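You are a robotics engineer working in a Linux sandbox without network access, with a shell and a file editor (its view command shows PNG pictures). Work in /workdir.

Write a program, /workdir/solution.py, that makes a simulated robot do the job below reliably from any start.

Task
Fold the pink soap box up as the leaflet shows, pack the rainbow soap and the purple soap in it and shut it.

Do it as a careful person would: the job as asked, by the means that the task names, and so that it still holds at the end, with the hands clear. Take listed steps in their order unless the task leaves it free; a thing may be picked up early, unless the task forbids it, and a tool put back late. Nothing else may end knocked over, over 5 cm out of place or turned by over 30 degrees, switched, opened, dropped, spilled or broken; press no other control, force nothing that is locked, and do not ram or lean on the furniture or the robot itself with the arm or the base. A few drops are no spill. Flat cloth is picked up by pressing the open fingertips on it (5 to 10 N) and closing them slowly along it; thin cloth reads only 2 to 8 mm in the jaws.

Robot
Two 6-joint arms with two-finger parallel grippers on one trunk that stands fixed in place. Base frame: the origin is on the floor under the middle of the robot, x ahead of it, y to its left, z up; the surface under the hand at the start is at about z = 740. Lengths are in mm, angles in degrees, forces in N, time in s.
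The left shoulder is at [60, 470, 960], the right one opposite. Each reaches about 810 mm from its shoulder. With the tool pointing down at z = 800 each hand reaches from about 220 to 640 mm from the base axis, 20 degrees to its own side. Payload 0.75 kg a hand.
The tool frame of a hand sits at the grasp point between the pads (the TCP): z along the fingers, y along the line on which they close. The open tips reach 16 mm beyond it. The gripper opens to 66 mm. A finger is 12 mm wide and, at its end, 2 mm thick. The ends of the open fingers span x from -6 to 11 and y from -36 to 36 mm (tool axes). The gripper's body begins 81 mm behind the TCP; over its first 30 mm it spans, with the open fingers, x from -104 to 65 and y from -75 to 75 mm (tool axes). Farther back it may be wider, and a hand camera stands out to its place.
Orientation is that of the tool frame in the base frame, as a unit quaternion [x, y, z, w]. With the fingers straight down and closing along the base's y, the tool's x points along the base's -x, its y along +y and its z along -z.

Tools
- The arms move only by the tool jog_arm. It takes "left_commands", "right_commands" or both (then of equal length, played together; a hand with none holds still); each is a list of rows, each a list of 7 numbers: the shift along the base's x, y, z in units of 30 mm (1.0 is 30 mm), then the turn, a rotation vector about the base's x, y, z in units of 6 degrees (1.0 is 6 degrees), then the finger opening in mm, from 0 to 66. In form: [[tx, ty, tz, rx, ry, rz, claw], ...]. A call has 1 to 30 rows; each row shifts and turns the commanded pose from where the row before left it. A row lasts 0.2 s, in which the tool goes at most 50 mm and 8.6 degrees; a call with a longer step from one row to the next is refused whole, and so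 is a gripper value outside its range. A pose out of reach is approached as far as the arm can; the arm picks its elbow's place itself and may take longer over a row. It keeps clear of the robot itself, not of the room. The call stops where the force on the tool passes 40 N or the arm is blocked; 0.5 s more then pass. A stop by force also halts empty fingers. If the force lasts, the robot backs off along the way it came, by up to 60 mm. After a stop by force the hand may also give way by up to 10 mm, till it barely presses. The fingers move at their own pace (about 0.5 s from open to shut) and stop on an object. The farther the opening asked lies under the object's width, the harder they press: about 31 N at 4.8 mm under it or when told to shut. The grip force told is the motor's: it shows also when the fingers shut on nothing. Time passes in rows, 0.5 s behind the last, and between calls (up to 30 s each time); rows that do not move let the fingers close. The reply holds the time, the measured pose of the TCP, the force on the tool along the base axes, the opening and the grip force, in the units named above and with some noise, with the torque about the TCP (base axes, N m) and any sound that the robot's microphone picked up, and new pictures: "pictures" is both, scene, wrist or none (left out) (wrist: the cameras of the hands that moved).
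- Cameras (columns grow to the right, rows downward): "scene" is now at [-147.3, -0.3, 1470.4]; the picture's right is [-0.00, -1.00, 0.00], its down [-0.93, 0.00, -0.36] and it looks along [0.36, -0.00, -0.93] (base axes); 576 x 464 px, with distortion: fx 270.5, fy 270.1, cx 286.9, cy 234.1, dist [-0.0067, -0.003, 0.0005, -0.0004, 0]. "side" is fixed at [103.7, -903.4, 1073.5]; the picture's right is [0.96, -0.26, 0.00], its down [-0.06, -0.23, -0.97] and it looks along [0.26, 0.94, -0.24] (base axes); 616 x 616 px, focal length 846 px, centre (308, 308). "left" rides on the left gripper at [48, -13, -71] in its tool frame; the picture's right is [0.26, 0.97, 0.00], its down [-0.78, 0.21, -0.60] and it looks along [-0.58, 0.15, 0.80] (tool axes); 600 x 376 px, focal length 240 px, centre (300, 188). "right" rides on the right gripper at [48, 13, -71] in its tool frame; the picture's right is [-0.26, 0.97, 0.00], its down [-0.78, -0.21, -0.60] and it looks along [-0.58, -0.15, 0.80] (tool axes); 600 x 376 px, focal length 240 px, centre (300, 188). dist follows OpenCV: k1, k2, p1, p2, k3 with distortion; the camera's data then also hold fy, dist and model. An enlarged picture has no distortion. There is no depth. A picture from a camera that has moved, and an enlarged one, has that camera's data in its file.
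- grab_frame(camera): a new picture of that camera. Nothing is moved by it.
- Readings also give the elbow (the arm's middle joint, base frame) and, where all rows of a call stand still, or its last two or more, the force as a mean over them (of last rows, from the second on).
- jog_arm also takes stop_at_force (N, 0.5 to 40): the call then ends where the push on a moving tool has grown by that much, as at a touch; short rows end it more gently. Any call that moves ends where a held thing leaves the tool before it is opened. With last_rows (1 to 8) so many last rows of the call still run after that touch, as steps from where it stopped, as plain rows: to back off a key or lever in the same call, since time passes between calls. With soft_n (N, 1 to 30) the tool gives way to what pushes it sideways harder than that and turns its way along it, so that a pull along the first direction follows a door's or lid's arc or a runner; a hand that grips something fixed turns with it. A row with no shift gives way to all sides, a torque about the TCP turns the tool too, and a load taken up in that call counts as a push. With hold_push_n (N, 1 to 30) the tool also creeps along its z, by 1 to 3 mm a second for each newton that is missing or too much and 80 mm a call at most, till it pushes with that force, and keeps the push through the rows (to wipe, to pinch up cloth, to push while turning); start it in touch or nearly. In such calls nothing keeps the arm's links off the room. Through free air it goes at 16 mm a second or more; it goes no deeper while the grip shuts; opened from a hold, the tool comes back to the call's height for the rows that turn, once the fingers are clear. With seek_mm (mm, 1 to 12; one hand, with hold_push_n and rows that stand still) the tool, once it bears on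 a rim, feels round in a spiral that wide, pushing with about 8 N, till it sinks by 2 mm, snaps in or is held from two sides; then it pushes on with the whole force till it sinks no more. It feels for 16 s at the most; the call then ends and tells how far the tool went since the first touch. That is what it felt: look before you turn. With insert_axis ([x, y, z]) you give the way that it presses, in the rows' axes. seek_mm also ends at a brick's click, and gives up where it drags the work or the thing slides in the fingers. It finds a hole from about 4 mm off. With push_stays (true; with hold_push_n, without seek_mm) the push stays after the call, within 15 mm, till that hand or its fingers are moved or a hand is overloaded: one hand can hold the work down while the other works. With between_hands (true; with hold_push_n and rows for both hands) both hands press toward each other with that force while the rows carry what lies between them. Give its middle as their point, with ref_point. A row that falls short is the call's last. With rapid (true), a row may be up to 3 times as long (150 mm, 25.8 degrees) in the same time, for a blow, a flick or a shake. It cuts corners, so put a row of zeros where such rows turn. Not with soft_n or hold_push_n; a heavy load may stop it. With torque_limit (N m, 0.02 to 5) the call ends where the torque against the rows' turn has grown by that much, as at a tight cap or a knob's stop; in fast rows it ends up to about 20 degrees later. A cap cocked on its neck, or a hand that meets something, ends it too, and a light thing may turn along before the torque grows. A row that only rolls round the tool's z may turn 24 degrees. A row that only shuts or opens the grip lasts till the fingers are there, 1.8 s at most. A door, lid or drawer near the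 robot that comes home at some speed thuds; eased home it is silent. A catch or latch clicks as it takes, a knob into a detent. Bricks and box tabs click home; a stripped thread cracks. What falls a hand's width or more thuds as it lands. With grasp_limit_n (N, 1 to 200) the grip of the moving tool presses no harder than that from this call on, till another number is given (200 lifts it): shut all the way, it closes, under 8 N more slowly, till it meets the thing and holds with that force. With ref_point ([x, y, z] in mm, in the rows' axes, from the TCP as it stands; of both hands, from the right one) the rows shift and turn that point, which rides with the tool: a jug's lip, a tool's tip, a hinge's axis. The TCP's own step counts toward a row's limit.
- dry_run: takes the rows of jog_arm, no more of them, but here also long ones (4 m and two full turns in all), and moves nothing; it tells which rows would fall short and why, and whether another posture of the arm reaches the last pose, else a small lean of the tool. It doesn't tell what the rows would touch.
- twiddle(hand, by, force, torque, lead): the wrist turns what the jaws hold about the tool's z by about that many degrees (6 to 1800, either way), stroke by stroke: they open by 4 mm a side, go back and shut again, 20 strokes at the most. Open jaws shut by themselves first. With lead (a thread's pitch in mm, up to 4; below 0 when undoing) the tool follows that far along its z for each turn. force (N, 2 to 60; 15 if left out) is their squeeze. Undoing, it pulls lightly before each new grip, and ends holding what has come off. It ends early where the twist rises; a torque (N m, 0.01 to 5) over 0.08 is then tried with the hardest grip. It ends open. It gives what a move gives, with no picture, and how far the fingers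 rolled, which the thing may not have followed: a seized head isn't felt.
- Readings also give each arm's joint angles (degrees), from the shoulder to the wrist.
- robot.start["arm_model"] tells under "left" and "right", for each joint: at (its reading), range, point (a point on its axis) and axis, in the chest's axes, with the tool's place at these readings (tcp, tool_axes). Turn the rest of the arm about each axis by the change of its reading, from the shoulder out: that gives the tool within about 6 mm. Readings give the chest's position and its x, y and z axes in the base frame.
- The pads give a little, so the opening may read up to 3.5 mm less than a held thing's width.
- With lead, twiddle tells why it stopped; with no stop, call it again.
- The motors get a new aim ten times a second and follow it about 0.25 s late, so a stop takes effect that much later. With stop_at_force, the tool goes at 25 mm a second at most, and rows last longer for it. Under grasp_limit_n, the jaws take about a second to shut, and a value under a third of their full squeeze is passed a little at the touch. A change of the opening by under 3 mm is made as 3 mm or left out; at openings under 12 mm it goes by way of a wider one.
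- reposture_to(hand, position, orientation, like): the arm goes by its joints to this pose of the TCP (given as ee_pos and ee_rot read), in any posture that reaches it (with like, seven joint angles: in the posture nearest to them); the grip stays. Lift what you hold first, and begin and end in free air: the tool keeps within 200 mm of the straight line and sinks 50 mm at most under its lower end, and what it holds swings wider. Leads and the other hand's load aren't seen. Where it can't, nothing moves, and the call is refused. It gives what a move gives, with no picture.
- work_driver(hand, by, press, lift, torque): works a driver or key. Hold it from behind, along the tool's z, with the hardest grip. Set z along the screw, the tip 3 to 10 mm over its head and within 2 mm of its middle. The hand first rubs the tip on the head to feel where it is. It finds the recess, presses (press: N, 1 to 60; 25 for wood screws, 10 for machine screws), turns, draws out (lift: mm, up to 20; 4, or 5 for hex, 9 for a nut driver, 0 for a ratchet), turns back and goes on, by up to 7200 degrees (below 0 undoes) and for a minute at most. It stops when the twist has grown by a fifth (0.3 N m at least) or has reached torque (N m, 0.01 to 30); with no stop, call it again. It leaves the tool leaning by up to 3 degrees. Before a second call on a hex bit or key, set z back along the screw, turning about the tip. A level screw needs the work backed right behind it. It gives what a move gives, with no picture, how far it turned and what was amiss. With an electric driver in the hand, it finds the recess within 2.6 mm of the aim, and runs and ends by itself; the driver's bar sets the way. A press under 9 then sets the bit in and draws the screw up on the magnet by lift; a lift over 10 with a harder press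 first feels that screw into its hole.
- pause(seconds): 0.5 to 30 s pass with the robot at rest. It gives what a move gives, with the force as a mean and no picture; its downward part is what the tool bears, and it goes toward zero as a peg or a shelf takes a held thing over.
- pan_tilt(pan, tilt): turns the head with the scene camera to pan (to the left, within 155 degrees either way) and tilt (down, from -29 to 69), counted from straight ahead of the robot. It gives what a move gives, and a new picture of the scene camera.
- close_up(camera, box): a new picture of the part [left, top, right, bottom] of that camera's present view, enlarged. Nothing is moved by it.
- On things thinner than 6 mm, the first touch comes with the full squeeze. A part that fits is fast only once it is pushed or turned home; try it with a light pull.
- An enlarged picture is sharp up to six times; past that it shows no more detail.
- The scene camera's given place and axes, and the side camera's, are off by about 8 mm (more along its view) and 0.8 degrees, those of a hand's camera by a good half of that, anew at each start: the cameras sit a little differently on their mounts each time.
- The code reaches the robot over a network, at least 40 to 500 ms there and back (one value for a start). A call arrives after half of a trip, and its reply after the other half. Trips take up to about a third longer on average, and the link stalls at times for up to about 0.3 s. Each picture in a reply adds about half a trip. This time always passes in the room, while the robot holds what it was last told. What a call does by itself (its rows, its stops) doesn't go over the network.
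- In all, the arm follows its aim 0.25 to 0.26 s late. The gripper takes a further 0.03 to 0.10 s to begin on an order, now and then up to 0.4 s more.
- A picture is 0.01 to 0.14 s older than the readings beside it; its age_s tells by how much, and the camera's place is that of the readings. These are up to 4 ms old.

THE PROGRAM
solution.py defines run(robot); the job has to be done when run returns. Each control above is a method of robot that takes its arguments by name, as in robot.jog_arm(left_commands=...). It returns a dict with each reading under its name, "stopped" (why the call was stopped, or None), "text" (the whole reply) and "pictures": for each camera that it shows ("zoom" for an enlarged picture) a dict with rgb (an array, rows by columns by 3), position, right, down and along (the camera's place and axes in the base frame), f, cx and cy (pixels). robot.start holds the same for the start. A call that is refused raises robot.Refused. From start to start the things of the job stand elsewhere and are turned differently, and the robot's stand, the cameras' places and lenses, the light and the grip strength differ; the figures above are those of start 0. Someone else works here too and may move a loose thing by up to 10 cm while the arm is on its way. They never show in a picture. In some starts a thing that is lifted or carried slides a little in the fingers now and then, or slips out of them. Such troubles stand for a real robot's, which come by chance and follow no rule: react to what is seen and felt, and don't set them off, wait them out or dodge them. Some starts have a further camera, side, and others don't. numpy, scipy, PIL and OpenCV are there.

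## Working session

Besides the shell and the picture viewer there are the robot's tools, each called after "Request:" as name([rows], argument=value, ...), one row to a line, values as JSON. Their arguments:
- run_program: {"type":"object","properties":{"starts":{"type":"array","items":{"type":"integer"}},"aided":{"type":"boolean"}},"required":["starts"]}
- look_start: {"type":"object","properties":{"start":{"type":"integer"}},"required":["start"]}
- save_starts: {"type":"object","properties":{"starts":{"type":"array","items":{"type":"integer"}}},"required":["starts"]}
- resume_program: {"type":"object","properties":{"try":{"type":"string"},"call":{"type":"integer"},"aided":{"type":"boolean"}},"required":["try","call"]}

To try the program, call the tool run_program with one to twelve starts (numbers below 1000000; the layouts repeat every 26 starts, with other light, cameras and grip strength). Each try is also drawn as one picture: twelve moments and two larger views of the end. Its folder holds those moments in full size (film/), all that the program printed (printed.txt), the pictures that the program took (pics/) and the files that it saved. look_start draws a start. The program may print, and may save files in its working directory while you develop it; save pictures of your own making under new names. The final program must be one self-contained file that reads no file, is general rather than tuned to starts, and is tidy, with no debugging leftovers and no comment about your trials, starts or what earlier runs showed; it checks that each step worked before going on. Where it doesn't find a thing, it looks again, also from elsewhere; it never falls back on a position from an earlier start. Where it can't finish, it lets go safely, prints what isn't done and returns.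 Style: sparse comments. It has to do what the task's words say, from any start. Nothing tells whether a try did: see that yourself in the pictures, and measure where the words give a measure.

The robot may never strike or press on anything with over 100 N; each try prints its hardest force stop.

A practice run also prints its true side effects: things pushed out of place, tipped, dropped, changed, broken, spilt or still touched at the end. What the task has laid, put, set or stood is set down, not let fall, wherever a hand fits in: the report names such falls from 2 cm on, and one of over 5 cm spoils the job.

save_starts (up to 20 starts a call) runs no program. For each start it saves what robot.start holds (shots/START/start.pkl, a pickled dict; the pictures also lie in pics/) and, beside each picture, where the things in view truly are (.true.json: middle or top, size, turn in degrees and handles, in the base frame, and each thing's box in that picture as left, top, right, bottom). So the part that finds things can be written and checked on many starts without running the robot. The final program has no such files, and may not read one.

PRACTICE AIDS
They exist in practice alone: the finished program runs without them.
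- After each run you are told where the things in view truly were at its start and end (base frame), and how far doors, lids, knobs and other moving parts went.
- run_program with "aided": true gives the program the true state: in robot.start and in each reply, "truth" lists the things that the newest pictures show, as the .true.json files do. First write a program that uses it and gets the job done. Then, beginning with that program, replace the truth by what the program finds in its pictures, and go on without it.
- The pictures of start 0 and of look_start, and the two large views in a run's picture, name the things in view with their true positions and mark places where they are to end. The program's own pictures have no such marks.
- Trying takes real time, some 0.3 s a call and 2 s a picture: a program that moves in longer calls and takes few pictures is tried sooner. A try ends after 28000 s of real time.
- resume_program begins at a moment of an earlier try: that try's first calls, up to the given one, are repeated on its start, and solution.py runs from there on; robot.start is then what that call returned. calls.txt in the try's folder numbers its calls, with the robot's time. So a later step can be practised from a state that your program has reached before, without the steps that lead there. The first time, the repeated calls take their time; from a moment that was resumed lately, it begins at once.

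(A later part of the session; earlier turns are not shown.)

```bash
cd /workdir; cat src/f_job.py
```

```text
ROLLS = (90, -90)
SOAP_PLACES = {"rainbow soap": -35, "purple soap": 35}
SOAP_GRIPS = list(product((0, 14, 27), (0, 180)))
# Front wall: way of one finger that curls it over (outward, up, lean), then of both fingers that take it between them.
CURL = [(50, 36, 12), (38, 45, 14), (24, 53, 17), (9, 58, 20), (-6, 58, 20), (-16, 53, 18), (-20, 47, 15), (-13, 42, 14), (-4, 39, 14)]
ROLL_IN = [((60, 62), (32, 80)), ((57, 37), (29, 58)), ((42, 36), (14, 57)), ((28, 33), (0, 55)), ((16, 29), (-12, 51)),
           ((7, 24), (-21, 44)), ((5, 22), (-23, 37)), ((3, 20), (-23, 30)), ((2, 17), (-21, 23)), ((2, 12), (-20, 16)),
           ((2, 9), (-19, 11))]
# Lid flap: outer finger, inner finger, force.
LEVER = [(38, 3, -18, 28, 0, 0), (14, 3, -42, 28, -3, 0), (14, 7, -42, 18, -8, -1), (15, 12, -40, 8, -8, -5),
         (13, 14, -38, 3, -8, -14), (6, 18, -38, 3, -6, -18)]
# Lid: back wall's angle, lid's angle, how far below its edge the fingers bear, their lean.
LIFT_LID = [(4, 5, 10, 36), (14, 10, 12, 38), (30, 14, 15, 38), (50, 16, 22, 40), (70, 16, 28, 40), (88, 18, 32, 40), (88, 28, 34, 40)]
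TIP_LID = [(88, 28, 34, 40), (88, 45, 36, 42), (86, 60, 38, 45), (84, 73, 40, 45)]
SINK_LID = [(84, 73, 40, 45), (84, 78, 40, 45), (85, 82, 40, 45), (86, 85, 40, 45)]


def ear_grip(name, angle, flip, rise=0):
    panel = PANELS[name]
    up, out = PANELS[panel.parent].out, panel.out
    axes = turn(cross(out, up), 15) @ np.c_[-flip * out, flip * cross(up, out), -up]
    return panel_frames(ORIGIN, {name: angle, panel.parent: 83})[name] * Pose(panel.crease + 33 * out + (2.5 + rise) * up, axes)


def soap_grip(lean, roll):
    return Pose((0, 0, -12), aim(0, lean, roll))


def soap_place(x, yaw):
    return Pose((x, 3, CARD + SOAP[2]), turn(UP, yaw))


def behind_lid(box):
    return Crease(box, "back wall", 180, 0, lean=36)


def on_lid(box, wall, lid, below, lean):
    """Where the hand bears on the lid from behind, and the direction into the lid."""
    crease, both = behind_lid(box), wall + lid
    along, outside = vec(cosd(both), sind(both)), vec(sind(both), -cosd(both))
    edge = vec(0, CARD / 2) + 36.1 * vec(cosd(wall), sind(wall)) + 94 * along + CARD / 2 * outside
    across, flank = vec(cosd(lean), -sind(lean)), vec(sind(lean - 22), cosd(lean - 22))
    end = edge - below * flank + 5 * across if flank @ outside < 0 else edge - below * along + 5 * across * np.sign(across @ outside)
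    return crease.pose(*end, lean), crease.vector(*-outside)


ON_SOAPS = Pose((0, -8, CARD + SOAP[2] + 2.5), aim(90, 32, 180))


def at_front(y, z, lean, roll):
    return Pose((0, y, z), aim(90, lean, roll))


class Job:
    def __init__(self, robot):
        self.robot, self.rig = robot, Rig(robot)
        self.planner = Planner(self.rig)
        self.box, self.angles, self.soaps, self.packed = flat_pose(350, 100, 0), {}, {}, set()
        self.scene_error, self.held_at, self.done = np.zeros(3), None, []

    # Looking

    def survey(self):
        view = self.rig.overview()
        view.pose.p -= self.scene_error
        rough = find_box(view, self.angles, self.box.p[:2])
        box = fit_box(view, rough, self.angles, vec(10, 10, 1, 0.1, 0.1, 5), reaches=(8, 5, 3))[0]
        self.box = flat_pose(*box.p[:2], box.yaw)
        for name in SOAP_PLACES:
            self.soaps[name] = find_soap(view, name, Pose((400, -50, TABLE + 27)), 450) or self.soaps.get(name)
        loose = [soap for name, soap in self.soaps.items() if soap and name not in self.packed]
        on_table = self.rig.room.on_table if self.done else self.box(card_points({}))
        self.rig.room = Room(view, self.box, self.angles, loose, on_table)
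        TRUTH("survey", None, self.box)  #DEV

    def prepare(self):
        self.scene_error = np.zeros(3)
        self.survey()
        before = self.box
        calibrated = calibrate(self.rig, before)
        self.scene_error = before.p - calibrated.p
        self.survey()
        if np.abs(calibrated.to(self.box) * (1, 1, 1, 0, 0, 100)).max() > 6:
            raise Failed("the blank moved while it was measured")
        self.box = calibrated

    def locate(self, arm, **expected):
        """Corrects the box's pose by the hand's camera, and measures the creases that are named with a guess."""
        view = self.rig.look(arm)
        found = track_box(view, self.box, {**self.angles, **expected}, expected)
        box, angles = found or (self.box, {**self.angles, **expected}); LOG("locate", arm.name, FITS[-2:], self.box.to(box)[:3], {n: angles[n] for n in expected}); TRUTH("", None, box); KEEP(view, box, angles)  #DEV
        if found is None:
            raise Failed("the box isn't where it was expected")
        box, angles = found
        self.box = flat_pose(*box.p[:2], box.yaw)
        self.angles.update({name: max(0, angles[name]) for name in expected})

    # Holding and moving the box

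    def hold(self, arm, hold):
        pose = self.box * hold
        if self.held_at is None:
            self.rig.travel(arm, pose.shifted(0, 0, 70), pose.shifted(0, 0, 15), claw=0)
        elif np.allclose(self.held_at.p, hold.p):
            return
        else:
            self.let_go(arm, 20)
            self.rig.move(arm, pose.shifted(0, 0, 15), speed=15, free=True)
        self.held_at = hold
        self.rig.send({arm: arm.rows([pose], 4) + arm.stay(4, load=HOLD_FORCE)})

    def let_go(self, arm, rise=70):
        pose, self.held_at = arm.target, None
        self.rig.send({arm: arm.stay(3, load=NO_FORCE) + arm.rows([pose.shifted(0, 0, 8), pose.shifted(0, 0, rise)], 20)})

    def set_to(self, arm, hover, opening, hold, *unsure):
        """Brings the worker over its work and the helper down on the box."""
        self.rig.travel(arm, self.box * hover, claw=opening)
        if self.held_at is None:
            self.locate(arm, **{name: self.angles[name] for name in unsure})
        self.hold(self.rig.other(arm), hold)
        self.locate(arm)

    def drag(self, handle, path):
        rig, arms = self.rig, handle.arms
        if len(arms) == 1:
            rig.park(rig.other(arms[0]))
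        for arm, pose in zip(arms, handle.poses(self.box, 65)):
            rig.travel(arm, pose, claw=30)
        self.locate(arms[0])
        if np.linalg.norm(self.box.p - path[0].p) > 25:
            return
        rig.move_together(arms, [handle.poses(self.box, 10)], 15)
        rig.move_together(arms, [handle.poses(self.box)], 3, DRAG_FORCE)
        rig.move_together(arms, [handle.poses(box) for box in path[1:]], 10)
        LOG("dragged", [arm.pose.p - arm.target.p for arm in arms])  #DEV
        rig.move_together(arms, [handle.poses(path[-1], height) for height in (4, 65)], 15, NO_FORCE)
        self.survey()

    def carry(self, grip, path):
        rig, arm = self.rig, grip.arm
        rig.park(rig.other(arm))
        above = grip.pose.shifted(0, 0, 30) * Pose((0, 0, -35))
        rig.travel(arm, self.box * above, claw=30)
        self.locate(arm)
        if np.linalg.norm(self.box.p - path[0].p) > 25:
            return
        start = self.box * grip.pose
        rig.send({arm: arm.rows([start * Pose((0, 0, -24))], 15) + arm.rows([start], 6) + arm.stay(4, claw=0)})
        LOG("carry", arm.width)  #DEV
        if arm.width < 0.9:
            raise Failed("the hand missed the wall")
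        rig.move(arm, *[box * grip.pose for box in path[1:]], speed=12)
        self.box = path[-1]
        rig.send({arm: arm.stay(2, claw=30) + arm.rows([self.box * grip.pose * Pose((0, 0, -24)), self.box * above], 15)})
        self.locate(arm)

    # Folding

    def pry(self, arm, crease, push, radius, angle):
        """Lifts a flat panel by friction on its cut edge and keeps it up until the crease has taken a set."""
        rig, holder, length, low = self.rig, self.rig.other(arm), crease.length, 2 * sind(crease.lean)
        height = radius * sind(angle)
        rig.move(arm, crease.pose(length + 5, 9), speed=12, claw=crease.opening, free=True)
        rig.move(arm, crease.pose(length + 3.5, low), speed=3, load=-4 * UP)
        rows = arm.rows([crease.pose(length, low)], 1.5, load=crease.vector(-4, -4))
        rows += arm.stay(4, load=crease.vector(-push, -3))
        rig.send({arm: rows, holder: holder.stay(len(rows), load=HOLD_FORCE + crease.vector(0.5 * push, 0))})
        LOG("pressed", crease.place(arm) - (length, 0)); TRUTH("", arm.name)  #DEV
        for z in np.arange(0.25, 1.8, 0.15) * height:
            a = np.degrees(np.arcsin(min(z, crease.place(arm)[1] + 5, height) / radius))
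            force = crease.vector(-push * cosd(a) - 3 * sind(a), 3 * cosd(a) - push * sind(a))
            rig.move(arm, crease.pose(length - radius * (1 - cosd(a)), low + z), load=force)
            if crease.place(arm)[1] > 0.92 * height:
                break
        self.robot.pause(seconds=2)
        LOG("pried", crease.place(arm) - (length, 0), height); TRUTH("", arm.name)  #DEV
        rows = arm.rows([crease.pose(length + 2, 0.6 * height)], 3, load=NO_FORCE)
        rig.send({arm: rows + arm.rows([crease.pose(length + 9, 8)], 6), holder: holder.stay(3, load=HOLD_FORCE)})

    def overfold(self, arm, crease, angle, seconds):
        """Gets under a panel that stands a little open, and folds it far over for a while."""
        rig, length, radius = self.rig, crease.length, 0.67 * crease.length
        rig.move(arm, crease.pose(length + 8, 8), speed=12, claw=crease.opening)
        rig.move(arm, crease.pose(length + 4, 0), speed=6, load=-2 * UP)
        rows = []
        for a in np.r_[12:90:7, 90:angle:8, angle]:
            z = np.clip(length * sind(a) - 5 - 0.1 * a, 0, radius) if a < 90 else CARD / 2 * (1 - cosd(a)) + radius * sind(a)
            load = 4 * crease.vector(-sind(max(a, 90)), cosd(max(a, 90)))
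            rows += arm.rows([crease.pose(crease.touching(a, z), z)], 6, load=load)
        rig.send({arm: rows})
        self.robot.pause(seconds=seconds)
        LOG("over", crease.place(arm) - (crease.touching(a, z), z)); TRUTH("", arm.name)  #DEV
        rig.move(arm, crease.pose(-0.3 * length, length), crease.pose(0, length + 20), crease.pose(-15, length + 35),
                 speed=10, load=NO_FORCE)

    def fold_part(self, name, opening, spots):
        ways = {}
        for roll in ROLLS:
            wide, crease = Crease(ORIGIN, name, roll, 40), Crease(ORIGIN, name, roll, opening)
            length = crease.length
            ways[roll] = [(wide.pose(length + 12, 60), 40, NO_FORCE), (wide.pose(length + 5, 0), 40, wide.vector(-15, 0)),
                          (wide.pose(length - 6, 20), 40, wide.vector(-15, -3)), (crease.pose(0, 22), opening, crease.vector(-10, 0)),
                          (crease.pose(-17, 15), opening, NO_FORCE), (crease.pose(-15, length + 35), opening, NO_FORCE)]
        return Part(ways, spots)

    def fold_up(self, arm, name, roll, hold, opening, angle, seconds, enough):
        for _ in range(3):
            if self.angles.get(name, 0) >= enough:
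                return
            length = PANELS[name].length
            self.set_to(arm, Crease(ORIGIN, name, roll, 40).pose(length + 12, 60), 40, hold)
            if self.angles.get(name, 0) < 20:
                self.pry(arm, Crease(self.box, name, roll, 40), 16, length, 35 if length > 30 else 45)
            self.overfold(arm, Crease(self.box, name, roll, opening), angle, seconds)
            self.locate(arm, **{name: 0.58 * angle})
        if self.angles[name] < enough:
            raise Failed(f"the {name} doesn't stay up")

    def fold_ear(self, arm, name, flip):
        """Takes the ear by its faces and turns it about its crease, which also keeps the side upright."""
        rig = self.rig
        at = lambda angle, rise=0: self.box * ear_grip(name, angle, flip, rise)
        rig.travel(arm, at(0, 50), claw=26)
        self.locate(arm)
        rig.send({arm: arm.rows([at(0, 25)], 15) + arm.rows([at(0)], 6) + arm.stay(4, claw=0)})
        LOG("ear", arm.width)  #DEV
        if arm.width < 0.9:
            raise Failed(f"the hand missed the {name}")
        rig.move(arm, *[at(angle) for angle in np.linspace(0, 146, 12)[1:]], speed=9)
        LOG("turned", arm.width); TRUTH("", arm.name)  #DEV
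        if arm.width < 0.9:
            raise Slipped(f"the {name} slipped from the fingers")
        self.robot.pause(seconds=7)
        rows = arm.rows([at(angle) for angle in np.linspace(146, 90, 5)[1:]], 9) + arm.stay(2, claw=20)
        rig.send({arm: rows + arm.rows([at(90, 50)], 12)})
        self.angles[name] = 86

    def side_stage(self, hand):
        name, ears = f"{hand} side", [f"{hand} {end} ear" for end in ("front", "back")]
        spots = list(product(-PANELS[name].out[0] * vec(28, 18, 38), (0, -24, 24)))
        twists = [Part({flip: [(ear_grip(ear, angle, flip, rise), 26, NO_FORCE)
                               for angle, rise in ((0, 50), (0, 0), (35, 0), (70, 0), (110, 0), (146, 0), (90, 50))]
                        for flip in (1, -1)}, spots) for ear in ears]

        def perform(arm, ways):
            self.fold_up(arm, name, *ways[0], 26, 137, 7, 68)
            for ear, (flip, hold) in zip(ears, ways[1:]):
                if self.angles.get(ear, 0) < 75:
                    self.hold(self.rig.other(arm), hold)
                    self.fold_ear(arm, ear, flip)

        return Stage(name, [self.fold_part(name, 26, spots), *twists], {name: 79, **dict.fromkeys(ears, 86)}, perform)

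    def wing_stage(self, hand):
        name = f"{hand} lid wing"
        spots = list(product(-PANELS[name].out[0] * vec(30, 20, 40), (135, 108, 168)))

        def perform(arm, ways):
            self.fold_up(arm, name, *ways[0], 22, 166, 4, 87)

        return Stage(name, [self.fold_part(name, 22, spots)], {name: 96}, perform)

    def front_stage(self):
        front = lambda box, roll: Crease(box, "front wall", roll, 30, length=76.3)
        curls, rolls = {}, {}
        for roll in ROLLS:
            crease = front(ORIGIN, roll)
            curls[roll] = [(crease.pose(70, 70), 30, NO_FORCE), (crease.pose(85, 0), 30, crease.vector(-10, 0)),
                           *[(crease.pose(*place), 30, crease.vector(-6, 0)) for place in CURL[::2]]]
            rolls[roll] = [(*crease.straddle(*places), crease.vector(-6, 0)) for places in ROLL_IN[::2]]
        result = {"front wall": 90, "wall top": 80, "inner wall": 99, "left side": 88.5, "right side": 88.5}

        def perform(arm, ways):
            (first_roll, first_hold), (second_roll, second_hold) = ways
            curled = [name for name in ("front wall", "wall top") if name in self.angles]
            self.set_to(arm, curls[first_roll][0][0], 30, first_hold, *curled)
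            for _ in range(3):
                if self.angles.get("front wall", 0) < 25 or self.angles["wall top"] < 40:
                    self.curl(arm, front(self.box, first_roll))
            if self.angles["front wall"] < 25:
                raise Failed("the front wall doesn't stay up")
            self.ways = arm.name, ways; CHECK("curled", self)  #DEV
< truncated lines 286-298 >
...wall top", 0) < 20:
                self.pry(arm, crease, 10, 48, 47)
            rig.move(arm, crease.pose(82, 6), crease.pose(79, 0), speed=6, load=-2 * UP)
            rows, way = [], CURL
            for a in (4, 8, 12, 18, 24, 30):
                z = max(76 * sind(a) - 5 - 0.15 * a, 0)
                rows += arm.rows([crease.pose(crease.touching(a, z) - 1.5 - a / 30, z)], 5, load=crease.vector(-3, 1))
            rig.send({arm: rows})
            TRUTH("raised", arm.name)  #DEV
        for place in way:
            rig.servo(arm, crease.pose(*place), 14, tolerance=3, tries=2)
            if place[0] < 0: LOG(place, crease.place(arm)); TRUTH("", arm.name)  #DEV
        self.robot.pause(seconds=3)
        rig.move(arm, crease.pose(-4, 56, 20), crease.pose(8, 78, 20), crease.pose(40, 85, 20), speed=10, load=NO_FORCE)
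        self.angles["inner wall"] = 6
        self.locate(arm, **{"front wall": 48, "wall top": 52})

    def roll_in(self, arm, crease):
        """Takes the curled wall between the fingers, draws it down into the box and squeezes till the tabs click."""
        rig = self.rig
        pose, opening = crease.straddle(*ROLL_IN[0])
        rig.travel(arm, pose, claw=opening)
        for places in ROLL_IN[1:]:
            pose, opening = crease.straddle(*places)
            rig.servo(arm, pose, 12, opening, 2, 3)
            LOG(places, crease.out @ (arm.pose.p - pose.p), arm.pose.p[2] - pose.p[2], arm.width - opening, rig.servoed); TRUTH("", arm.name)  #DEV
        clicks = 0
        for middle, lean, opening in [(-9, 0, 24), (-7, 0, 0), (-5, 15, 0), (-4, 0, 0), (-5, 15, 0), (-4, -6, 0)] * 2:
            pose = Pose(crease.origin + crease.vector(middle, 9), crease.leaning(lean))
            with suppress(Slipped):
                clicks += rig.send({arm: arm.rows([pose], 3, opening, -14 * UP) + arm.stay(2)})["text"].count("click")
            LOG("rock", middle, lean, arm.pose.p[2] - TABLE, arm.width, clicks); TRUTH("", arm.name)  #DEV
            if clicks >= 2:
                break
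        upright = Pose(crease.origin + crease.vector(-4, 9), crease.leaning(0))
        rig.send({arm: arm.rows([upright], 6, load=NO_FORCE) + arm.stay(3, claw=30) + arm.rows([upright.shifted(0, 0, 70)], 15)})
        if clicks < 2:
            raise Failed("the tabs didn't click")

    def flap_stage(self):
        lid = lambda box, roll: Crease(box, "back wall", roll, 40, length=156.6)
        flap = lambda box, roll: Crease(box, "lid flap", roll, 40)
        ways = {}
        for roll in ROLLS:
            crease = lid(ORIGIN, roll)
            ways[roll] = [(crease.pose(168, 70), 40, NO_FORCE), (crease.pose(165, 0), 40, crease.vector(-9, 0)),
                          (crease.pose(112, 96), 40, crease.vector(-8, -5)),
                          *[(*flap(ORIGIN, roll).straddle(step[:2], step[2:4]), crease.vector(*step[4:])) for step in LEVER[1::2]]]

        def perform(arm, chosen):
            (roll, hold), = chosen
            self.set_to(arm, ways[roll][0][0], 40, hold)
            reach = 4.0
            for _ in range(4):
                if self.angles.get("lid flap", 0) < 25:
                    self.pry(arm, lid(self.box, roll), 9, 125, 50)
                self.lever_flap(arm, flap(self.box, roll), reach)
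                self.angles.update({"back wall": 1, "lid": 1})
                self.locate(arm, **{"lid flap": 58})
                if self.angles["lid flap"] > 54:
                    return
                reach -= min(5, (60 - self.angles["lid flap"]) / 2)
            raise Failed("the lid flap doesn't stay up")

        return Stage("lid flap", [Part(ways, product((0, -22, 22), (15, 5, 25)))], {"lid flap": 60}, perform)

    def lever_flap(self, arm, crease, reach):
        """One finger presses the lid down while the other bends the flap up behind it."""
        rig, again = self.rig, self.angles.get("lid flap", 0) >= 25
        steps = np.array([(26, 45, -36, 45, 0, 0), (24, 14, -38, 10, 0, 0), *LEVER[-2:]] if again else LEVER, float)
        steps = np.r_[steps, [(reach, 20, -38, 3, -4, -18)]]
        pose, opening = crease.straddle(steps[0, :2], steps[0, 2:4])
        rig.move(arm, pose, speed=8, claw=opening)
        for a, b in zip(steps, steps[1:]):
            rows = []
            for step in np.linspace(a, b, int(np.abs(a - b)[:4].max() / 4) + 2)[1:]:
                pose, opening = crease.straddle(step[:2], step[2:4])
                rows += arm.rows([pose], 10, claw=opening, load=crease.vector(*step[4:]))
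            with suppress(Slipped):
                rig.send({arm: rows})
            LOG("lever", b[:4], crease.out @ (arm.pose.p - pose.p), arm.pose.p[2] - pose.p[2], arm.width - opening); TRUTH("", arm.name)  #DEV
        self.robot.pause(seconds=4)
        rig.move(arm, arm.target.shifted(0, 0, 15), crease.pose(0, 70), speed=10, claw=40, load=NO_FORCE)

    # Packing and shutting

    def choose_grip(self, name):
        """The easiest arm and grip for a soap, with the hand's poses for taking and for laying it."""
        def effort(arm, pose):
            return self.planner.effort(arm, pose.p[None] + 40 * UP, pose.R[None], 66, NO_FORCE, 1.3)[0][0]

        options = []
        for arm, (lean, roll), half_turn, yaw in product(self.rig.arms, SOAP_GRIPS, (0, 180), (90, -90)):
            grip = Pose((0, 0, 0), turn(UP, half_turn)) * soap_grip(lean, roll)
            place = soap_place(SOAP_PLACES[name], yaw) * soap_grip(lean, roll)
            take, lay = self.soaps[name] * grip, self.box * place
            turning = np.linalg.norm(take.to(lay)[3:]) / 30
            options.append((effort(arm, take) + effort(arm, lay) + turning + lean / 500, arm, grip, place))
        cost, *choice = min(options, key=lambda option: option[0])
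        if not np.isfinite(cost):
            raise Failed(f"the {name} is out of reach")
        return choice

    def pack(self, name):
        rig = self.rig
        if self.soaps[name] is None:
            raise Failed(f"the {name} isn't seen")
        arm, grip, place = self.choose_grip(name)
        rig.park(rig.other(arm))
        for _ in range(3):
            rig.travel(arm, self.soaps[name] * grip.shifted(0, 0, 15) * Pose((0, 0, -60)), claw=66)
            before, found = self.soaps[name], find_soap(rig.look(arm), name, self.soaps[name], 110)
            if found is None:
                raise Failed(f"the {name} isn't where it was seen")
            if abs(wrap(found.yaw - before.yaw)) > 90:
                found = found * Pose((0, 0, 0), turn(UP, 180))
            self.soaps[name] = found
            if np.linalg.norm(found.p - before.p) < 20:
                break
        SOAPLOG(name, found)  #DEV
        take = self.soaps[name] * grip
        rig.move(arm, take.shifted(0, 0, 25), speed=15, free=True)
        rig.send({arm: arm.rows([take], 5) + arm.stay(4, claw=0)})
        LOG("soap grip", arm.width)  #DEV
        if not 45 < arm.width < 54:
            raise Failed(f"the hand missed the {name}")
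        rig.move(arm, take.shifted(0, 0, 42), speed=15)
        rig.move(arm, *arm.route((self.box * place).shifted(0, 0, 48), np.zeros(3)), speed=25)
        in_hand = find_soap(rig.look(arm), name, arm.pose * grip.inv(), 20)
        if in_hand is None or arm.width < 45:
            raise Slipped(f"the {name} slipped")
        LOG("in hand", (arm.pose * grip.inv()).to(in_hand)[:3]); SOAPLOG(name, in_hand)  #DEV
        lay = (self.box * place).shifted((arm.pose * grip.inv()).p - in_hand.p)
        rig.move(arm, lay.shifted(0, 0, 40), lay.shifted(0, 0, 8), speed=8)
        rig.move(arm, lay, speed=4, load=-3 * UP)
        rig.send({arm: arm.stay(2, claw=57, load=NO_FORCE) + arm.rows([lay.shifted(0, 0, 25), lay.shifted(0, 0, 25) * Pose((0, 0, -50))], 10)})
        found = find_soap(rig.look(arm), name, lay * grip.inv(), 30)
        self.soaps[name] = found or self.soaps[name]
        SOAPLOG(name, found)  #DEV
        corners = found and (self.box.inv() * found)(list(product((-32, 32), (-25, 25), [0])))
        if found is None or np.abs(corners[:, 0]).max() > 73 or np.abs(corners[:, 1] - 3).max() > 45:
            raise Failed(f"the {name} doesn't lie right in the box")
        self.packed.add(name)

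    def push_lid(self, arm, box, steps, force, forward=0):
        rows = []
        for a, b in zip(steps, steps[1:]):
            for step in np.linspace(a, b, 4)[1:]:
                pose, inward = on_lid(box, *step)
                rows += arm.rows([pose], 6, load=force * inward - box.R[:, 1] * (3 if b[0] < 35 else forward))
        self.rig.send({arm: rows})
        LOG("lid", steps[-1], box.R.T @ (arm.pose.p - pose.p)); TRUTH("", arm.name)  #DEV

    def shut(self, front, roll):
        """One hand pushes the lid over from behind; the other holds the box and tucks the flap in."""
        rig, back = self.rig, self.rig.other(front)
        rig.travel(back, behind_lid(self.box).pose(165, 70), claw=40)
        rig.travel(front, self.box * ON_SOAPS.shifted(0, 0, 60), claw=60)
        self.locate(front)
        box, rearward = self.box, self.box.R[:, 1]
        at = lambda y, z, lean: box * at_front(y, z, lean, roll)
        rig.move(front, box * ON_SOAPS.shifted(0, 0, 15), free=True)
        rig.send({front: front.rows([box * ON_SOAPS], 4) + front.stay(4, load=-18 * UP)})
        self.locate(back)
        lid, crease = self.box, behind_lid(self.box)
        rig.move(back, crease.pose(158, 14), free=True)
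        rig.move(back, crease.pose(145, 5), crease.pose(131, 5), speed=4, load=crease.vector(-1, 0))
        self.push_lid(back, lid, LIFT_LID, 3)
        rig.send({front: front.stay(3, load=NO_FORCE) + front.rows([front.target.shifted(0, 0, 8), Pose(box((0, -60, 55)), front.target.R)], 8)})
        rig.move(front, at(-72, 50, 28), at(-68, 25, 28), speed=10, claw=0, free=True)
        rig.move(front, at(-55, 25, 28), speed=4)
        self.push_lid(back, lid, TIP_LID, 6)
        CHECK("stop", self)  #DEV
        rig.move(front, at(-62, 28, 26), at(-62, 44, 22), speed=5)
        for y, z, push, down in ((-54, 44, 2, 0), (-49, 41, 7, 3), (-44, 39, 10, 4), (-41, 38, 10, 4)):
            rows = front.rows([at(y, z, 22)], 3, load=push * rearward - down * UP)
            rig.send({front: rows, back: back.stay(len(rows), load=-(2 + 0.5 * push) * rearward - (6 + 0.3 * push) * UP)})
            LOG("tuck", box.inv()(front.pose.p)); TRUTH("", front.name)  #DEV
        self.push_lid(back, lid, SINK_LID, 14, 3)
        rows = front.rows([at(-48, 44, 24), at(-62, 50, 26), at(-64, 25, 28), at(-55, 25, 28)], 5, load=NO_FORCE)
        rig.send({front: rows, back: back.stay(3, load=-12 * UP)})
        self.push_lid(back, lid, [SINK_LID[-1], (89, 91, 40, 45)], 12)
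        self.robot.pause(seconds=5)
        rig.move(front, at(-90, 40, 28), at(-110, 90, 28))
        rig.move(back, back.target.shifted(0, 0, 10), back.target.shifted(0, 0, 80), speed=8, load=NO_FORCE)
        self.angles.update({"back wall": 88, "lid": 93, "lid flap": 85})
        self.robot.pause(seconds=5)
        TRUTH("shut", back.name)  #DEV

    def packing_stage(self):
        places = {(lean, roll, yaw): [(soap_place(x, yaw) * soap_grip(lean, roll), 57, NO_FORCE) for x in SOAP_PLACES.values()]
                  for (lean, roll), yaw in product(SOAP_GRIPS, (90, -90))}
        tucks = {roll: [(ON_SOAPS.shifted(0, 0, 60), 60, NO_FORCE), (ON_SOAPS, 60, -18 * UP), (at_front(-70, 25, 28, roll), 0, NO_FORCE),
                        (at_front(-41, 38, 22, roll), 0, vec(0, 10, -4))] for roll in ROLLS}
        pushes = [(behind_lid(ORIGIN).pose(*place), 40, NO_FORCE) for place in ((165, 70), (145, 5))]
        pushes += [(pose, 40, 8 * inward) for step in LIFT_LID[::2] + SINK_LID[::3] for pose, inward in [on_lid(ORIGIN, *step)]]
        nearer = "right" if sum(soap.p[1] - self.box.p[1] for soap in self.soaps.values() if soap) <= 0 else "left"

        def perform(arm, ways):
            for name in sorted(set(SOAP_PLACES) - self.packed):
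                self.rig.travel(arm, self.box * ON_SOAPS.shifted(0, 0, 60), claw=66)
                self.locate(arm)
                self.pack(name)
            CHECK("packed", self)  #DEV
            self.shut(arm, ways[1][0])

        return Stage("soaps and lid", [Part(places), Part(tucks), Part({0: pushes}, by_helper=True)], {}, perform, [nearer])

    # The whole

    def withdraw(self):
        """Lets go of whatever is held or pressed, and rises clear."""
        for arm in sorted(self.rig.arms, key=lambda arm: arm.load[2] < -10):
            arm.restart(arm.q)
            pose, opening = arm.pose, min(66, arm.width + 12) if arm.width > 0.9 else 0
            with suppress(Failed, self.robot.Refused):
                rows = arm.stay(3, claw=opening)
                if pose.p[2] < TABLE + 90:
                    rows += arm.rows([pose * Pose((0, 0, -15)), (pose * Pose((0, 0, -40))).shifted(0, 0, 40)], 10)
                self.rig.send({arm: rows})
        self.held_at = None

    def persist(self, action):
        for tries_left in range(3, -1, -1):
            try:
                if tries_left < 3:
                    self.survey()
                return action()
            except (Failed, self.robot.Refused) as trouble:
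                LOG("TROUBLE", str(trouble)[:200]); TRUTH("", "left"); GIVE_UP()  #DEV
                self.withdraw()
                if not tries_left:
                    raise Failed(str(trouble)) from None

    def advance(self, stages):
        """Slides the box to where one of the stages is easy, and does that one."""
        for slides in range(8):
            stage, choice, slide = self.planner.plan(stages, self.box, self.angles, 0.05 * slides)
            if choice:
                worker = choice[0]
                helper = self.rig.other(worker)
                self.rig.park(helper)
                stage.perform(*choice)
                self.rig.park(worker)
                if self.held_at:
                    self.let_go(helper)
                return stage
            LOG("slide", slide[0].label, [(*b.p[:2], b.yaw) for b in slide[1][::len(slide[1]) - 1]], len(slide[1]))  #DEV
            (self.carry if isinstance(slide[0], Grip) else self.drag)(*slide)
        raise Failed(f"the box can't be brought into place for the {stage.name}")

    def work(self):
        if not self.done:
            self.persist(self.prepare)
            self.done.append("measuring")
            CHECK("ready", self)  #DEV
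        hands = "left", "right"
        for group in (lambda: map(self.side_stage, hands), lambda: [self.front_stage()], lambda: map(self.wing_stage, hands),
                      lambda: [self.flap_stage()], lambda: [self.packing_stage()]):
            while stages := [stage for stage in group() if stage.name not in self.done]:
                self.done.append(self.persist(lambda: self.advance(stages)).name)
                CHECK(self.done[-1].replace(" ", "_"), self)  #DEV
        for arm in self.rig.arms:
            self.rig.park(arm)
```

```bash
cd /workdir; sed -n 284,302p src/f_job.py; cat src/a_core.py
```

```text
                raise Failed("the front wall doesn't stay up")
            self.ways = arm.name, ways; CHECK("curled", self)  #DEV
            self.hold(self.rig.other(arm), second_hold)
            self.roll_in(arm, front(self.box, second_roll))
            self.angles.update(result)
            self.locate(arm)

        parts = Part(curls, product((0, -22, 22), (40, 47))), Part(rolls, product((0, -22, 22), (68, 80)))
        return Stage("front wall", parts, result, perform)

    def curl(self, arm, crease):
        """Raises the front wall, then bends its top over and draws it back, so that the top crease takes a good set."""
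        rig, way = self.rig, [(42, 58, 20), *CURL[3:]]
        if self.angles.get("front wall", 0) < 25:
            if self.angles.get("front wall", 0) + self.angles.get("wall top", 0) < 20:
                self.pry(arm, crease, 10, 48, 47)
            rig.move(arm, crease.pose(82, 6), crease.pose(79, 0), speed=6, load=-2 * UP)
            rows, way = [], CURL
            for a in (4, 8, 12, 18, 24, 30):
"""Folds the pink mailer box, packs both soaps and shuts the lid."""
from contextlib import suppress
from functools import lru_cache
from itertools import permutations, product

import cv2
import numpy as np
from scipy import ndimage, sparse
from scipy.optimize import least_squares
from scipy.sparse.csgraph import dijkstra
from scipy.spatial import cKDTree
from scipy.spatial.transform import Rotation

TABLE = 740.0
UP = np.array([0.0, 0.0, 1.0])
TIP = np.array([2.7, 0.0, 16.0])  # middle between the finger ends, tool frame


class Failed(Exception):
    pass


class Slipped(Failed):
    pass


def vec(*v):
    return np.array(v, float)


def unit(v):
    return np.asarray(v, float) / np.linalg.norm(v)


def cross(a, b):
    return vec(a[1] * b[2] - a[2] * b[1], a[2] * b[0] - a[0] * b[2], a[0] * b[1] - a[1] * b[0])


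def exp3(w):
    return cv2.Rodrigues(np.asarray(w, float))[0]


def log3(R):
    v = vec(R[2, 1] - R[1, 2], R[0, 2] - R[2, 0], R[1, 0] - R[0, 1]) / 2
    s, c = np.linalg.norm(v), (np.trace(R) - 1) / 2
    if c < -0.99:
        return Rotation.from_matrix(R).as_rotvec()
    return v if s < 1e-9 else v * np.arctan2(s, c) / s


def turn(axis, degrees):
    return exp3(unit(axis) * np.radians(degrees))


def wrap(degrees):
    return (degrees + 180) % 360 - 180


def sind(a):
    return np.sin(np.radians(a))


def cosd(a):
    return np.cos(np.radians(a))


class Pose:
    def __init__(self, p, R=np.eye(3)):
        self.p, self.R = np.array(p, float), R

    def __mul__(self, other):
        return Pose(self.p + self.R @ other.p, self.R @ other.R)

    def __call__(self, points):
        return np.asarray(points, float) @ self.R.T + self.p

    def inv(self):
        return Pose(-self.R.T @ self.p, self.R.T)

    def shifted(self, *d):
        return Pose(self.p + np.ravel(d), self.R)

    def to(self, other):
        return np.r_[other.p - self.p, log3(other.R @ self.R.T)]

    def step(self, d):
        return Pose(self.p + d[:3], exp3(d[3:]) @ self.R)

    def swung(self, point, axis, degrees):
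        R = turn(axis, degrees)
        return Pose(point + R @ (self.p - point), R @ self.R)

    @property
    def yaw(self):
        return np.degrees(np.arctan2(self.R[1, 0], self.R[0, 0]))


ORIGIN = Pose((0, 0, 0))


def flat_pose(x, y, yaw):
    return Pose([x, y, TABLE], turn(UP, yaw))


def aim(heading, lean, roll=0.0):
    """Tool axes for fingers that lean from straight down toward a heading.

    At roll 0 the jaws close crosswise to the heading, with the camera below the fingers.
    """
    return turn(UP, heading) @ turn((0, 1, 0), 180 - lean) @ turn(UP, roll)


def heading_of(direction):
    return np.degrees(np.arctan2(direction[1], direction[0]))


def placed(point, R, on_hand):
    return Pose(point - R @ np.array(on_hand, float), R)


@lru_cache
def hand_points(opening, spacing=12):
    """Points that fill the hand. Its parts are given by cross sections: x from, to, y from, to, way behind the ends."""
    parts = [[(-22, 22, -77, 77, 85), (-42, 28, -77, 77, 115)], [(30, 62, -26, 26, 84), (30, 62, -26, 26, 112)],
             [(-113, -105, -25, 25, 103), (-126, -40, -25, 25, 127), (-76, -40, -25, 25, 152)],
             [(-48, 30, -28, 28, 115), (-48, 30, -28, 28, 235)]]
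    finger = vec((-5, 5, 0, 2, 0), (-30, 28, 4.5, 27, 57), (-24, 24, 4.5, 27, 85)) + vec(0, 0, 1, 1, 0) * opening / 2
    parts += [finger, finger * (1, 1, -1, -1, 1)]
    between = lambda a, b, length: np.linspace(a, b, int(abs(length) / spacing) + 2)
    return np.unique([(x, y, -depth) for part in parts for a, b in zip(part, part[1:])
                      for x0, x1, y0, y1, depth in between(a, b, b[4] - a[4])
                      for x in between(x0, x1, x1 - x0) for y in between(y0, y1, y1 - y0)], axis=0)


def yawed(degrees):
    c, s = cosd(degrees), sind(degrees)
    return np.stack([c, -s, 0 * c, s, c, 0 * c, 0 * c, 0 * c, 0 * c + 1], -1).reshape(*np.shape(degrees), 3, 3)


class Arm:
    """Kinematics, calibration and friction feed-forward of one arm. Poses are those of the finger ends."""

    JOINTS = [0, 1, 3, 4, 5, 6]
    BAND = np.radians([0.2, 0.55, 0.45, 0.15, 0.18, 0.15])
    BAND_PER_NM = np.radians([0, 0.075, 0, 0, 0, 0])
    SAG_PER_NM = np.radians([0, 0.17, 0.085, 0, 0, 0])
    STIFFNESS = vec(140, 260, 230, 60, 60, 30)
    # joint zeros, link lag, link sag (degrees), camera shift (mm), camera turn (degrees)
    CAL_MEAN = np.r_[np.zeros(6), -0.05, -0.15, -0.15, -0.12, -0.05, -0.1, np.zeros(8)]
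    CAL_SD = np.r_[1, 1, 1, 2.5, 2.5, 2.5, np.full(6, 0.05), 0.06, 0.15, np.full(3, 4.0), np.full(3, 0.35)]

    def __init__(self, start, name):
        model, chest = start["arm_model"][name], np.array(start["chest position"])
        self.name, self.sign = name, 1 if name == "left" else -1
        self.zero = np.radians(model["at"])[self.JOINTS]
        self.limits = np.radians(model["range"])[self.JOINTS]
        self.points = np.array(model["point"])[self.JOINTS] + chest
        self.axes = np.array([unit(model["axis"][j]) for j in self.JOINTS])
        axes = Rotation.from_matrix(np.array(model["tool_axes"]).T).as_matrix()
        self.home = Pose(model["tcp"] + chest, axes)
        self.stretched = self.fk(np.zeros(6))
        self.rest = Pose((380, 470 * self.sign, 950), aim(0, 10))
        self.cal = self.CAL_MEAN.copy()
        self.side = np.zeros(6)
        self.read(start)
        self.claw = 66.0
        self.trim = np.zeros(18)  # offset of the command, friction band, local rest
        self.trim_cov = np.diag(np.radians([0] * 6 + [0.1, 0.2, 0.1] + [0.06] * 9) ** 2)
        self.restart(self.q - self.SAG_PER_NM * self.gravity(self.q))

    def read(self, reply):
        get = lambda key: np.array(reply[f"{self.name}_{key}"], float)
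        tcp = Pose(get("ee_pos"), Rotation.from_quat(get("ee_rot")).as_matrix())
        self.q = self.ik(tcp, np.radians(get("joint angles"))[self.JOINTS])[0]
        self.force, self.width = get("ft_force"), float(get("gripper_width"))

    def restart(self, commanded):
        """Begins anew from a guess at the commanded angles; the filter finds what is off."""
        self.goal, self.load, self.strain = self.q.copy(), np.zeros(3), np.zeros(6)
        self.sent = self.fk(commanded)[0]
        self.trim[:6] = self.trim_cov[:6] = self.trim_cov[:, :6] = 0
        self.trim_cov[:6, :6] = np.diag(np.r_[2, 2, 6, np.radians([0.7] * 3)] ** 2)

    def fk(self, q):
        R, t, axes, points = np.eye(3), np.zeros(3), [], []
        for axis, point, angle in zip(self.axes, self.points, q - self.zero):
            axes.append(R @ axis)
            points.append(R @ point + t)
            R = R @ exp3(axis * angle)
            t = points[-1] - R @ point
        return Pose(t, R) * self.home, np.array(axes), np.array(points)

    def jacobian(self, q, offset=np.zeros(3)):
        tcp, axes, points = self.fk(q)
        return tcp, np.r_[np.cross(axes, tcp(offset) - points).T, axes.T]

    def ik(self, tcp, q):
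        weight = vec(1, 1, 1, 200, 200, 200)
        for _ in range(40):
            now, J = self.jacobian(q)
            error, J = now.to(tcp) * weight, J * weight[:, None]
            if np.linalg.norm(error) < 0.02:
                break
            d = np.linalg.solve(J.T @ J + 4 * np.eye(6), J.T @ error)
            q = np.clip(q + d * min(1, 0.3 / np.abs(d).max()), *self.limits.T)
        return q, np.linalg.norm(error)

    def gravity(self, q):
        tcp, axes, p = self.fk(q)
        fore = 0.9 * (p[2] + p[4]) / 2 + 0.3 * p[5] + 0.7 * tcp((0, 0, -100))
        moments = fore + 0.8 * (p[1] + p[2]) / 2 - 2.7 * p[1], fore - 1.9 * p[2]
        return vec(0, *[-0.0098 * axes[j + 1] @ cross(m, UP) for j, m in enumerate(moments)], 0, 0, 0)

    def slack(self, gravity, side, cal):
        sag = vec(0, cal[12] * (gravity[1] - 7.5), cal[13] * (gravity[2] - 4), 0, 0, 0)
        return np.radians(cal[:6] + cal[6:12] * side + sag)

    def true_tcp(self, q, side, cal):
        return self.fk(q + self.slack(self.gravity(q), side, cal))[0]

    @property
    def pose(self):
        return self.true_tcp(self.q, self.side, self.cal) * Pose(TIP)

    @property
    def target(self):
        return self.true_tcp(self.goal, self.side, self.cal) * Pose(TIP)

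    def mount(self, view):
        return self.fk(self.q)[0].inv() * view.pose

    def camera(self, mount, q=None, side=None, cal=None):
        q, side, cal = (self.q, self.side, self.cal) if q is None else (q, side, cal)
        return self.true_tcp(q, side, cal) * mount.step(np.r_[cal[14:17], np.radians(cal[17:])])

    def trim_matrix(self, q, side):
        tcp, J = self.jacobian(q)
        weight = vec(1, 1, 1, 200, 200, 200)
        J = J * weight[:, None]
        inverse = np.linalg.solve(J.T @ J + 400 * np.eye(6), J.T) * weight
        return np.c_[inverse[:, :3], inverse[:, 3:] @ tcp.R, np.diag(side), np.eye(6)]

    def motor_aim(self, q, side, load):
        g = self.gravity(q)
        push = self.jacobian(q, TIP)[1][:3].T @ load / 1000 / self.STIFFNESS
        band = self.BAND + self.BAND_PER_NM * np.abs(g)
        return q + band * side - self.SAG_PER_NM * g + push + self.strain + self.trim_matrix(q, side) @ self.trim

    def learn(self, moved):
        """After a move through free air, what is left of the error trims the feed-forward."""
        drift = np.radians(0.1) * min(1.0, np.abs(moved).max() / 0.3 + 0.2)
        self.trim_cov[12:, 12:] += np.eye(6) * drift ** 2
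        sliding = np.abs(self.side) > 0.99
        if sliding.any():
            H = self.trim_matrix(self.goal, self.side)[sliding]
            gain = self.trim_cov @ H.T @ np.linalg.inv(H @ self.trim_cov @ H.T + np.eye(len(H)) * np.radians(0.07) ** 2)
            self.trim += gain @ np.clip((self.goal - self.q)[sliding], -0.03, 0.03)
            self.trim_cov -= gain @ H @ self.trim_cov

    def absorb(self, limit):
        """What the joints lag behind under a load is kept as a lead of the command, up to a force."""
        strain = self.strain + self.goal - self.q
        J = self.jacobian(self.q, TIP)[1][:3]
        force = np.linalg.solve(J @ (J / self.STIFFNESS).T / 1000, J @ strain)
        self.strain, self.goal = strain * min(1, limit / (np.linalg.norm(force) + 1e-6)), self.q.copy()
        return np.linalg.norm(force)

    def trace(self, poses, speed):
        """Link angles along straight lines through the poses."""
        now, path = self.target, []
        q = self.goal + self.slack(self.gravity(self.goal), self.side, self.cal)
        for pose in poses:
            d = now.to(pose)
            n = int(np.ceil(max(np.linalg.norm(d[:3]) / speed, np.linalg.norm(d[3:]) / min(0.1, speed / 90), 1e-3)))
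            for k in range(1, n + 1):
                q, miss = self.ik(now.step(d * k / n) * Pose(-TIP), q)
                if miss > 3:
                    raise Failed(f"the {self.name} hand can't reach {pose.p.round()}")
                path.append(q)
            now = pose
        return path

    def postures(self, p, R):
        """Joint angles (degrees) for many poses at once, and the weight's moment on the shoulder."""
        tcp, _, joints = self.stretched
        upper, fore = joints[2] - joints[1], np.linalg.norm(joints[4] - joints[2])
        hand = tcp(TIP) - joints[4]
        wrist = p - R @ hand - joints[1]
        azimuth, out = heading_of(wrist.T), np.hypot(wrist[:, 0], wrist[:, 1])
        span, length = np.linalg.norm(wrist, axis=1), np.linalg.norm(upper)
        corner = lambda a, b: np.degrees(np.arccos(np.clip((a * a + span * span - b * b) / (2 * a * span), -1, 1)))
        slope = np.degrees(np.arctan2(out, wrist[:, 2]))
        rise, dip = slope - corner(length, fore), slope + corner(fore, length)
        shoulder = rise - heading_of(upper[[2, 0]])
        M = yawed(-azimuth) @ R
        s, c = sind(dip)[:, None], cosd(dip)[:, None]
        x, y, z = c * M[:, 0] - s * M[:, 2], M[:, 1], s * M[:, 0] + c * M[:, 2]
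        q = np.c_[-azimuth, shoulder, dip - shoulder, -heading_of([x[:, 2], y[:, 2]]),
                  np.degrees(np.arccos(np.clip(z[:, 2], -1, 1))), -heading_of([-z[:, 0], z[:, 1]])]
        q[:, [0, 3, 5]] *= self.sign
        return q, 0.0098 * (0.85 * length * sind(rise) + 1.45 * out + 102 * M[:, 0, 2])

    def route(self, pose, detour):
        """Poses on the way that the joints would take, raised so that it doesn't sag, and shifted by a detour."""
        end, start = np.radians(self.postures(pose.p[None], pose.R[None])[0][0]), self.target
        way = [start.shifted(detour)]
        for k in np.linspace(0, 1, int(np.abs(end - self.goal).max() / 0.4) + 2)[1:-1]:
            at = self.fk(self.goal + k * (end - self.goal))[0] * Pose(TIP)
            at.p[2] = max(at.p[2], start.p[2] + k * (pose.p[2] - start.p[2]))
            way.append(at.shifted(detour))
        way.append(pose.shifted(detour))
        return way + [pose] if np.any(detour) else way[1:]

    def stay(self, count, claw=None, load=None):
        return self.rows([self.target] * count, claw=claw, load=load)

    def row(self, q):
        tcp = self.fk(q)[0]
        d, self.sent = self.sent.to(tcp), tcp
        n = int(max(np.linalg.norm(d[:3]) / 48, np.degrees(np.linalg.norm(d[3:])) / 8.4)) + 1
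        return [[*map(float, d[:3] / 30 / n), *map(float, np.degrees(d[3:]) / 6 / n), float(self.claw)]] * n

    def rows(self, poses, speed=10.0, claw=None, load=None):
        """Rows through the poses. Speed is in mm a row; load is the force to exert by the end."""
        rows, path = [], self.trace(poses, speed)
        link = self.goal + self.slack(self.gravity(self.goal), self.side, self.cal)
        load0, load1 = self.load, self.load if load is None else np.array(load, float)
        self.claw = self.claw if claw is None else claw
        relax = 0 if load is None else self.strain / len(path)
        for k, q in enumerate(path):
            side = np.clip(self.side + (q - link) / np.radians(0.05), -1, 1)
            # Joints that turn back are first taken across their dead band.
            if np.abs(side - self.side)[:3].max() > 1 and np.abs(q - link).max() < 0.04:
                here = link - self.slack(self.gravity(self.goal), side, self.cal)
                rows += self.row(self.motor_aim(here, side, self.load))
            self.side, link = side, q
            self.load, self.strain = load0 + (load1 - load0) * (k + 1) / len(path), self.strain - relax
            self.goal = q - self.slack(self.gravity(self.goal), side, self.cal)
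            rows += self.row(self.motor_aim(self.goal, side, self.load))
        return rows


class Rig:
    def __init__(self, robot):
        self.robot = robot
        self.left, self.right = Arm(robot.start, "left"), Arm(robot.start, "right")
        self.arms = self.left, self.right
        self.room = None
        self.grey = {}

    def other(self, arm):
        return self.right if arm is self.left else self.left

    @staticmethod
    def pad(rows):
        length = max(map(len, rows.values()))
        for arm, own in rows.items():
            own += [[0.0] * 6 + [float(arm.claw)]] * (length - len(own))
        return length

    def send(self, rows, **options):
        for k in range(0, self.pad(rows), 30):
            reply = self.robot.jog_arm(**{f"{arm.name}_commands": own[k:k + 30] for arm, own in rows.items()}, **options)
            for arm in self.arms:
                arm.read(reply)
            trouble = reply["stopped"] or ("a pose was out of reach" if "out of reach" in reply["text"] else None)
            if trouble:
                for arm in rows:
                    arm.restart(arm.q)
                LOG("STOP", trouble[:110])  #DEV
                raise (Slipped if "left the tool" in trouble else Failed)(trouble)
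        return reply

    def move(self, arm, *poses, speed=25.0, claw=None, load=None, free=False):
        """Free tells that nothing is touched, so that the move may trim the feed-forward."""
        before = arm.goal
        reply = self.send({arm: arm.rows(poses or [arm.target], speed, claw, load)})
        if free:
            arm.learn(arm.goal - before)
        return reply

    def travel(self, arm, pose, *then, claw=None, speed=35):
        """Goes through free air, by a detour where the short way comes too near the other hand or the room."""
        other = self.other(arm)
        tree, hand = cKDTree(other.pose(hand_points(round(other.width)))), hand_points(round(max(arm.width, claw or 0)), 30)
        options = []
        for x, y, z in ((0, 0, 0), (0, 0, 50), (0, 70, 30), (-50, 70, 80), (0, 150, 60), (-100, 120, 140)):
            with suppress(Failed):
                route = arm.route(pose, vec(x, y * arm.sign, z))
                points = np.array([arm.fk(q)[0](hand + TIP) for q in arm.trace(route, 35)])
                gaps = tree.query(points, distance_upper_bound=40)[0].min(1)
                if self.room:
                    gaps = np.minimum(gaps, self.room.clearance(points).min(1))
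                options.append((gaps.min(), route))
                if gaps.min() >= min(30, gaps[0] - 2, gaps[-1] - 2):
                    break
        gap, route = max(options, key=lambda option: option[0], default=(0, None))
        if len(options) > 1: LOG("detour", arm.name, [o[0] for o in options])  #DEV
        if route is None:
            raise Failed(f"the {arm.name} hand finds no way to {pose.p.round()}")
        self.move(arm, *route, *then, speed=speed, claw=claw, free=True)

    def park(self, arm):
        if np.linalg.norm(arm.target.p - arm.rest.p) > 30:
            self.travel(arm, arm.rest, speed=45)

    def move_together(self, arms, stations, speed, load=None):
        """The hands pass stations in step; each station has a pose for each hand."""
        rows = {arm: [] for arm in arms}
        for poses in stations:
            for arm, pose in zip(arms, poses):
                rows[arm] += arm.rows([pose], speed, 0, load)
            self.pad(rows)
        self.send(rows)

    def servo(self, arm, pose, limit=10, claw=None, tolerance=1.5, tries=3):
        """Goes to a pose against a load that isn't known. Gives the distance that is left."""
        for _ in range(tries):
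            force = arm.absorb(limit)
            with suppress(Slipped):
                self.move(arm, pose, speed=5, claw=claw)
            miss = np.linalg.norm(arm.pose.p - pose.p)
            self.servoed = force, _  #DEV
            if miss < tolerance:
                break
        return miss

    def grab(self, arm):
        return View(self.robot.grab_frame(camera=arm.name)["pictures"][arm.name], self.grey.get(arm.name))

    def look(self, arm):
        """A picture from the hand's camera, placed by the calibrated arm."""
        view = self.grab(arm)
        view.pose = arm.camera(arm.mount(view))
        view.hide_fingers(arm.pose, arm.width)
        return view

    def overview(self):
        for arm in self.arms:
            self.park(arm)
        wide = View(self.robot.pan_tilt(pan=0, tilt=53)["pictures"]["scene"])
        uv = wide.project([(x, y, TABLE) for x in (215, 720) for y in (-430, 480)])
        picture = self.robot.close_up(camera="scene", box=np.r_[uv.min(0), uv.max(0)].tolist())["pictures"]["zoom"]
        table = [(x, y, TABLE) for x in range(260, 560, 10) for y in range(-300, 560, 10)]
        return View(picture, View(picture).grey_at(table))
```

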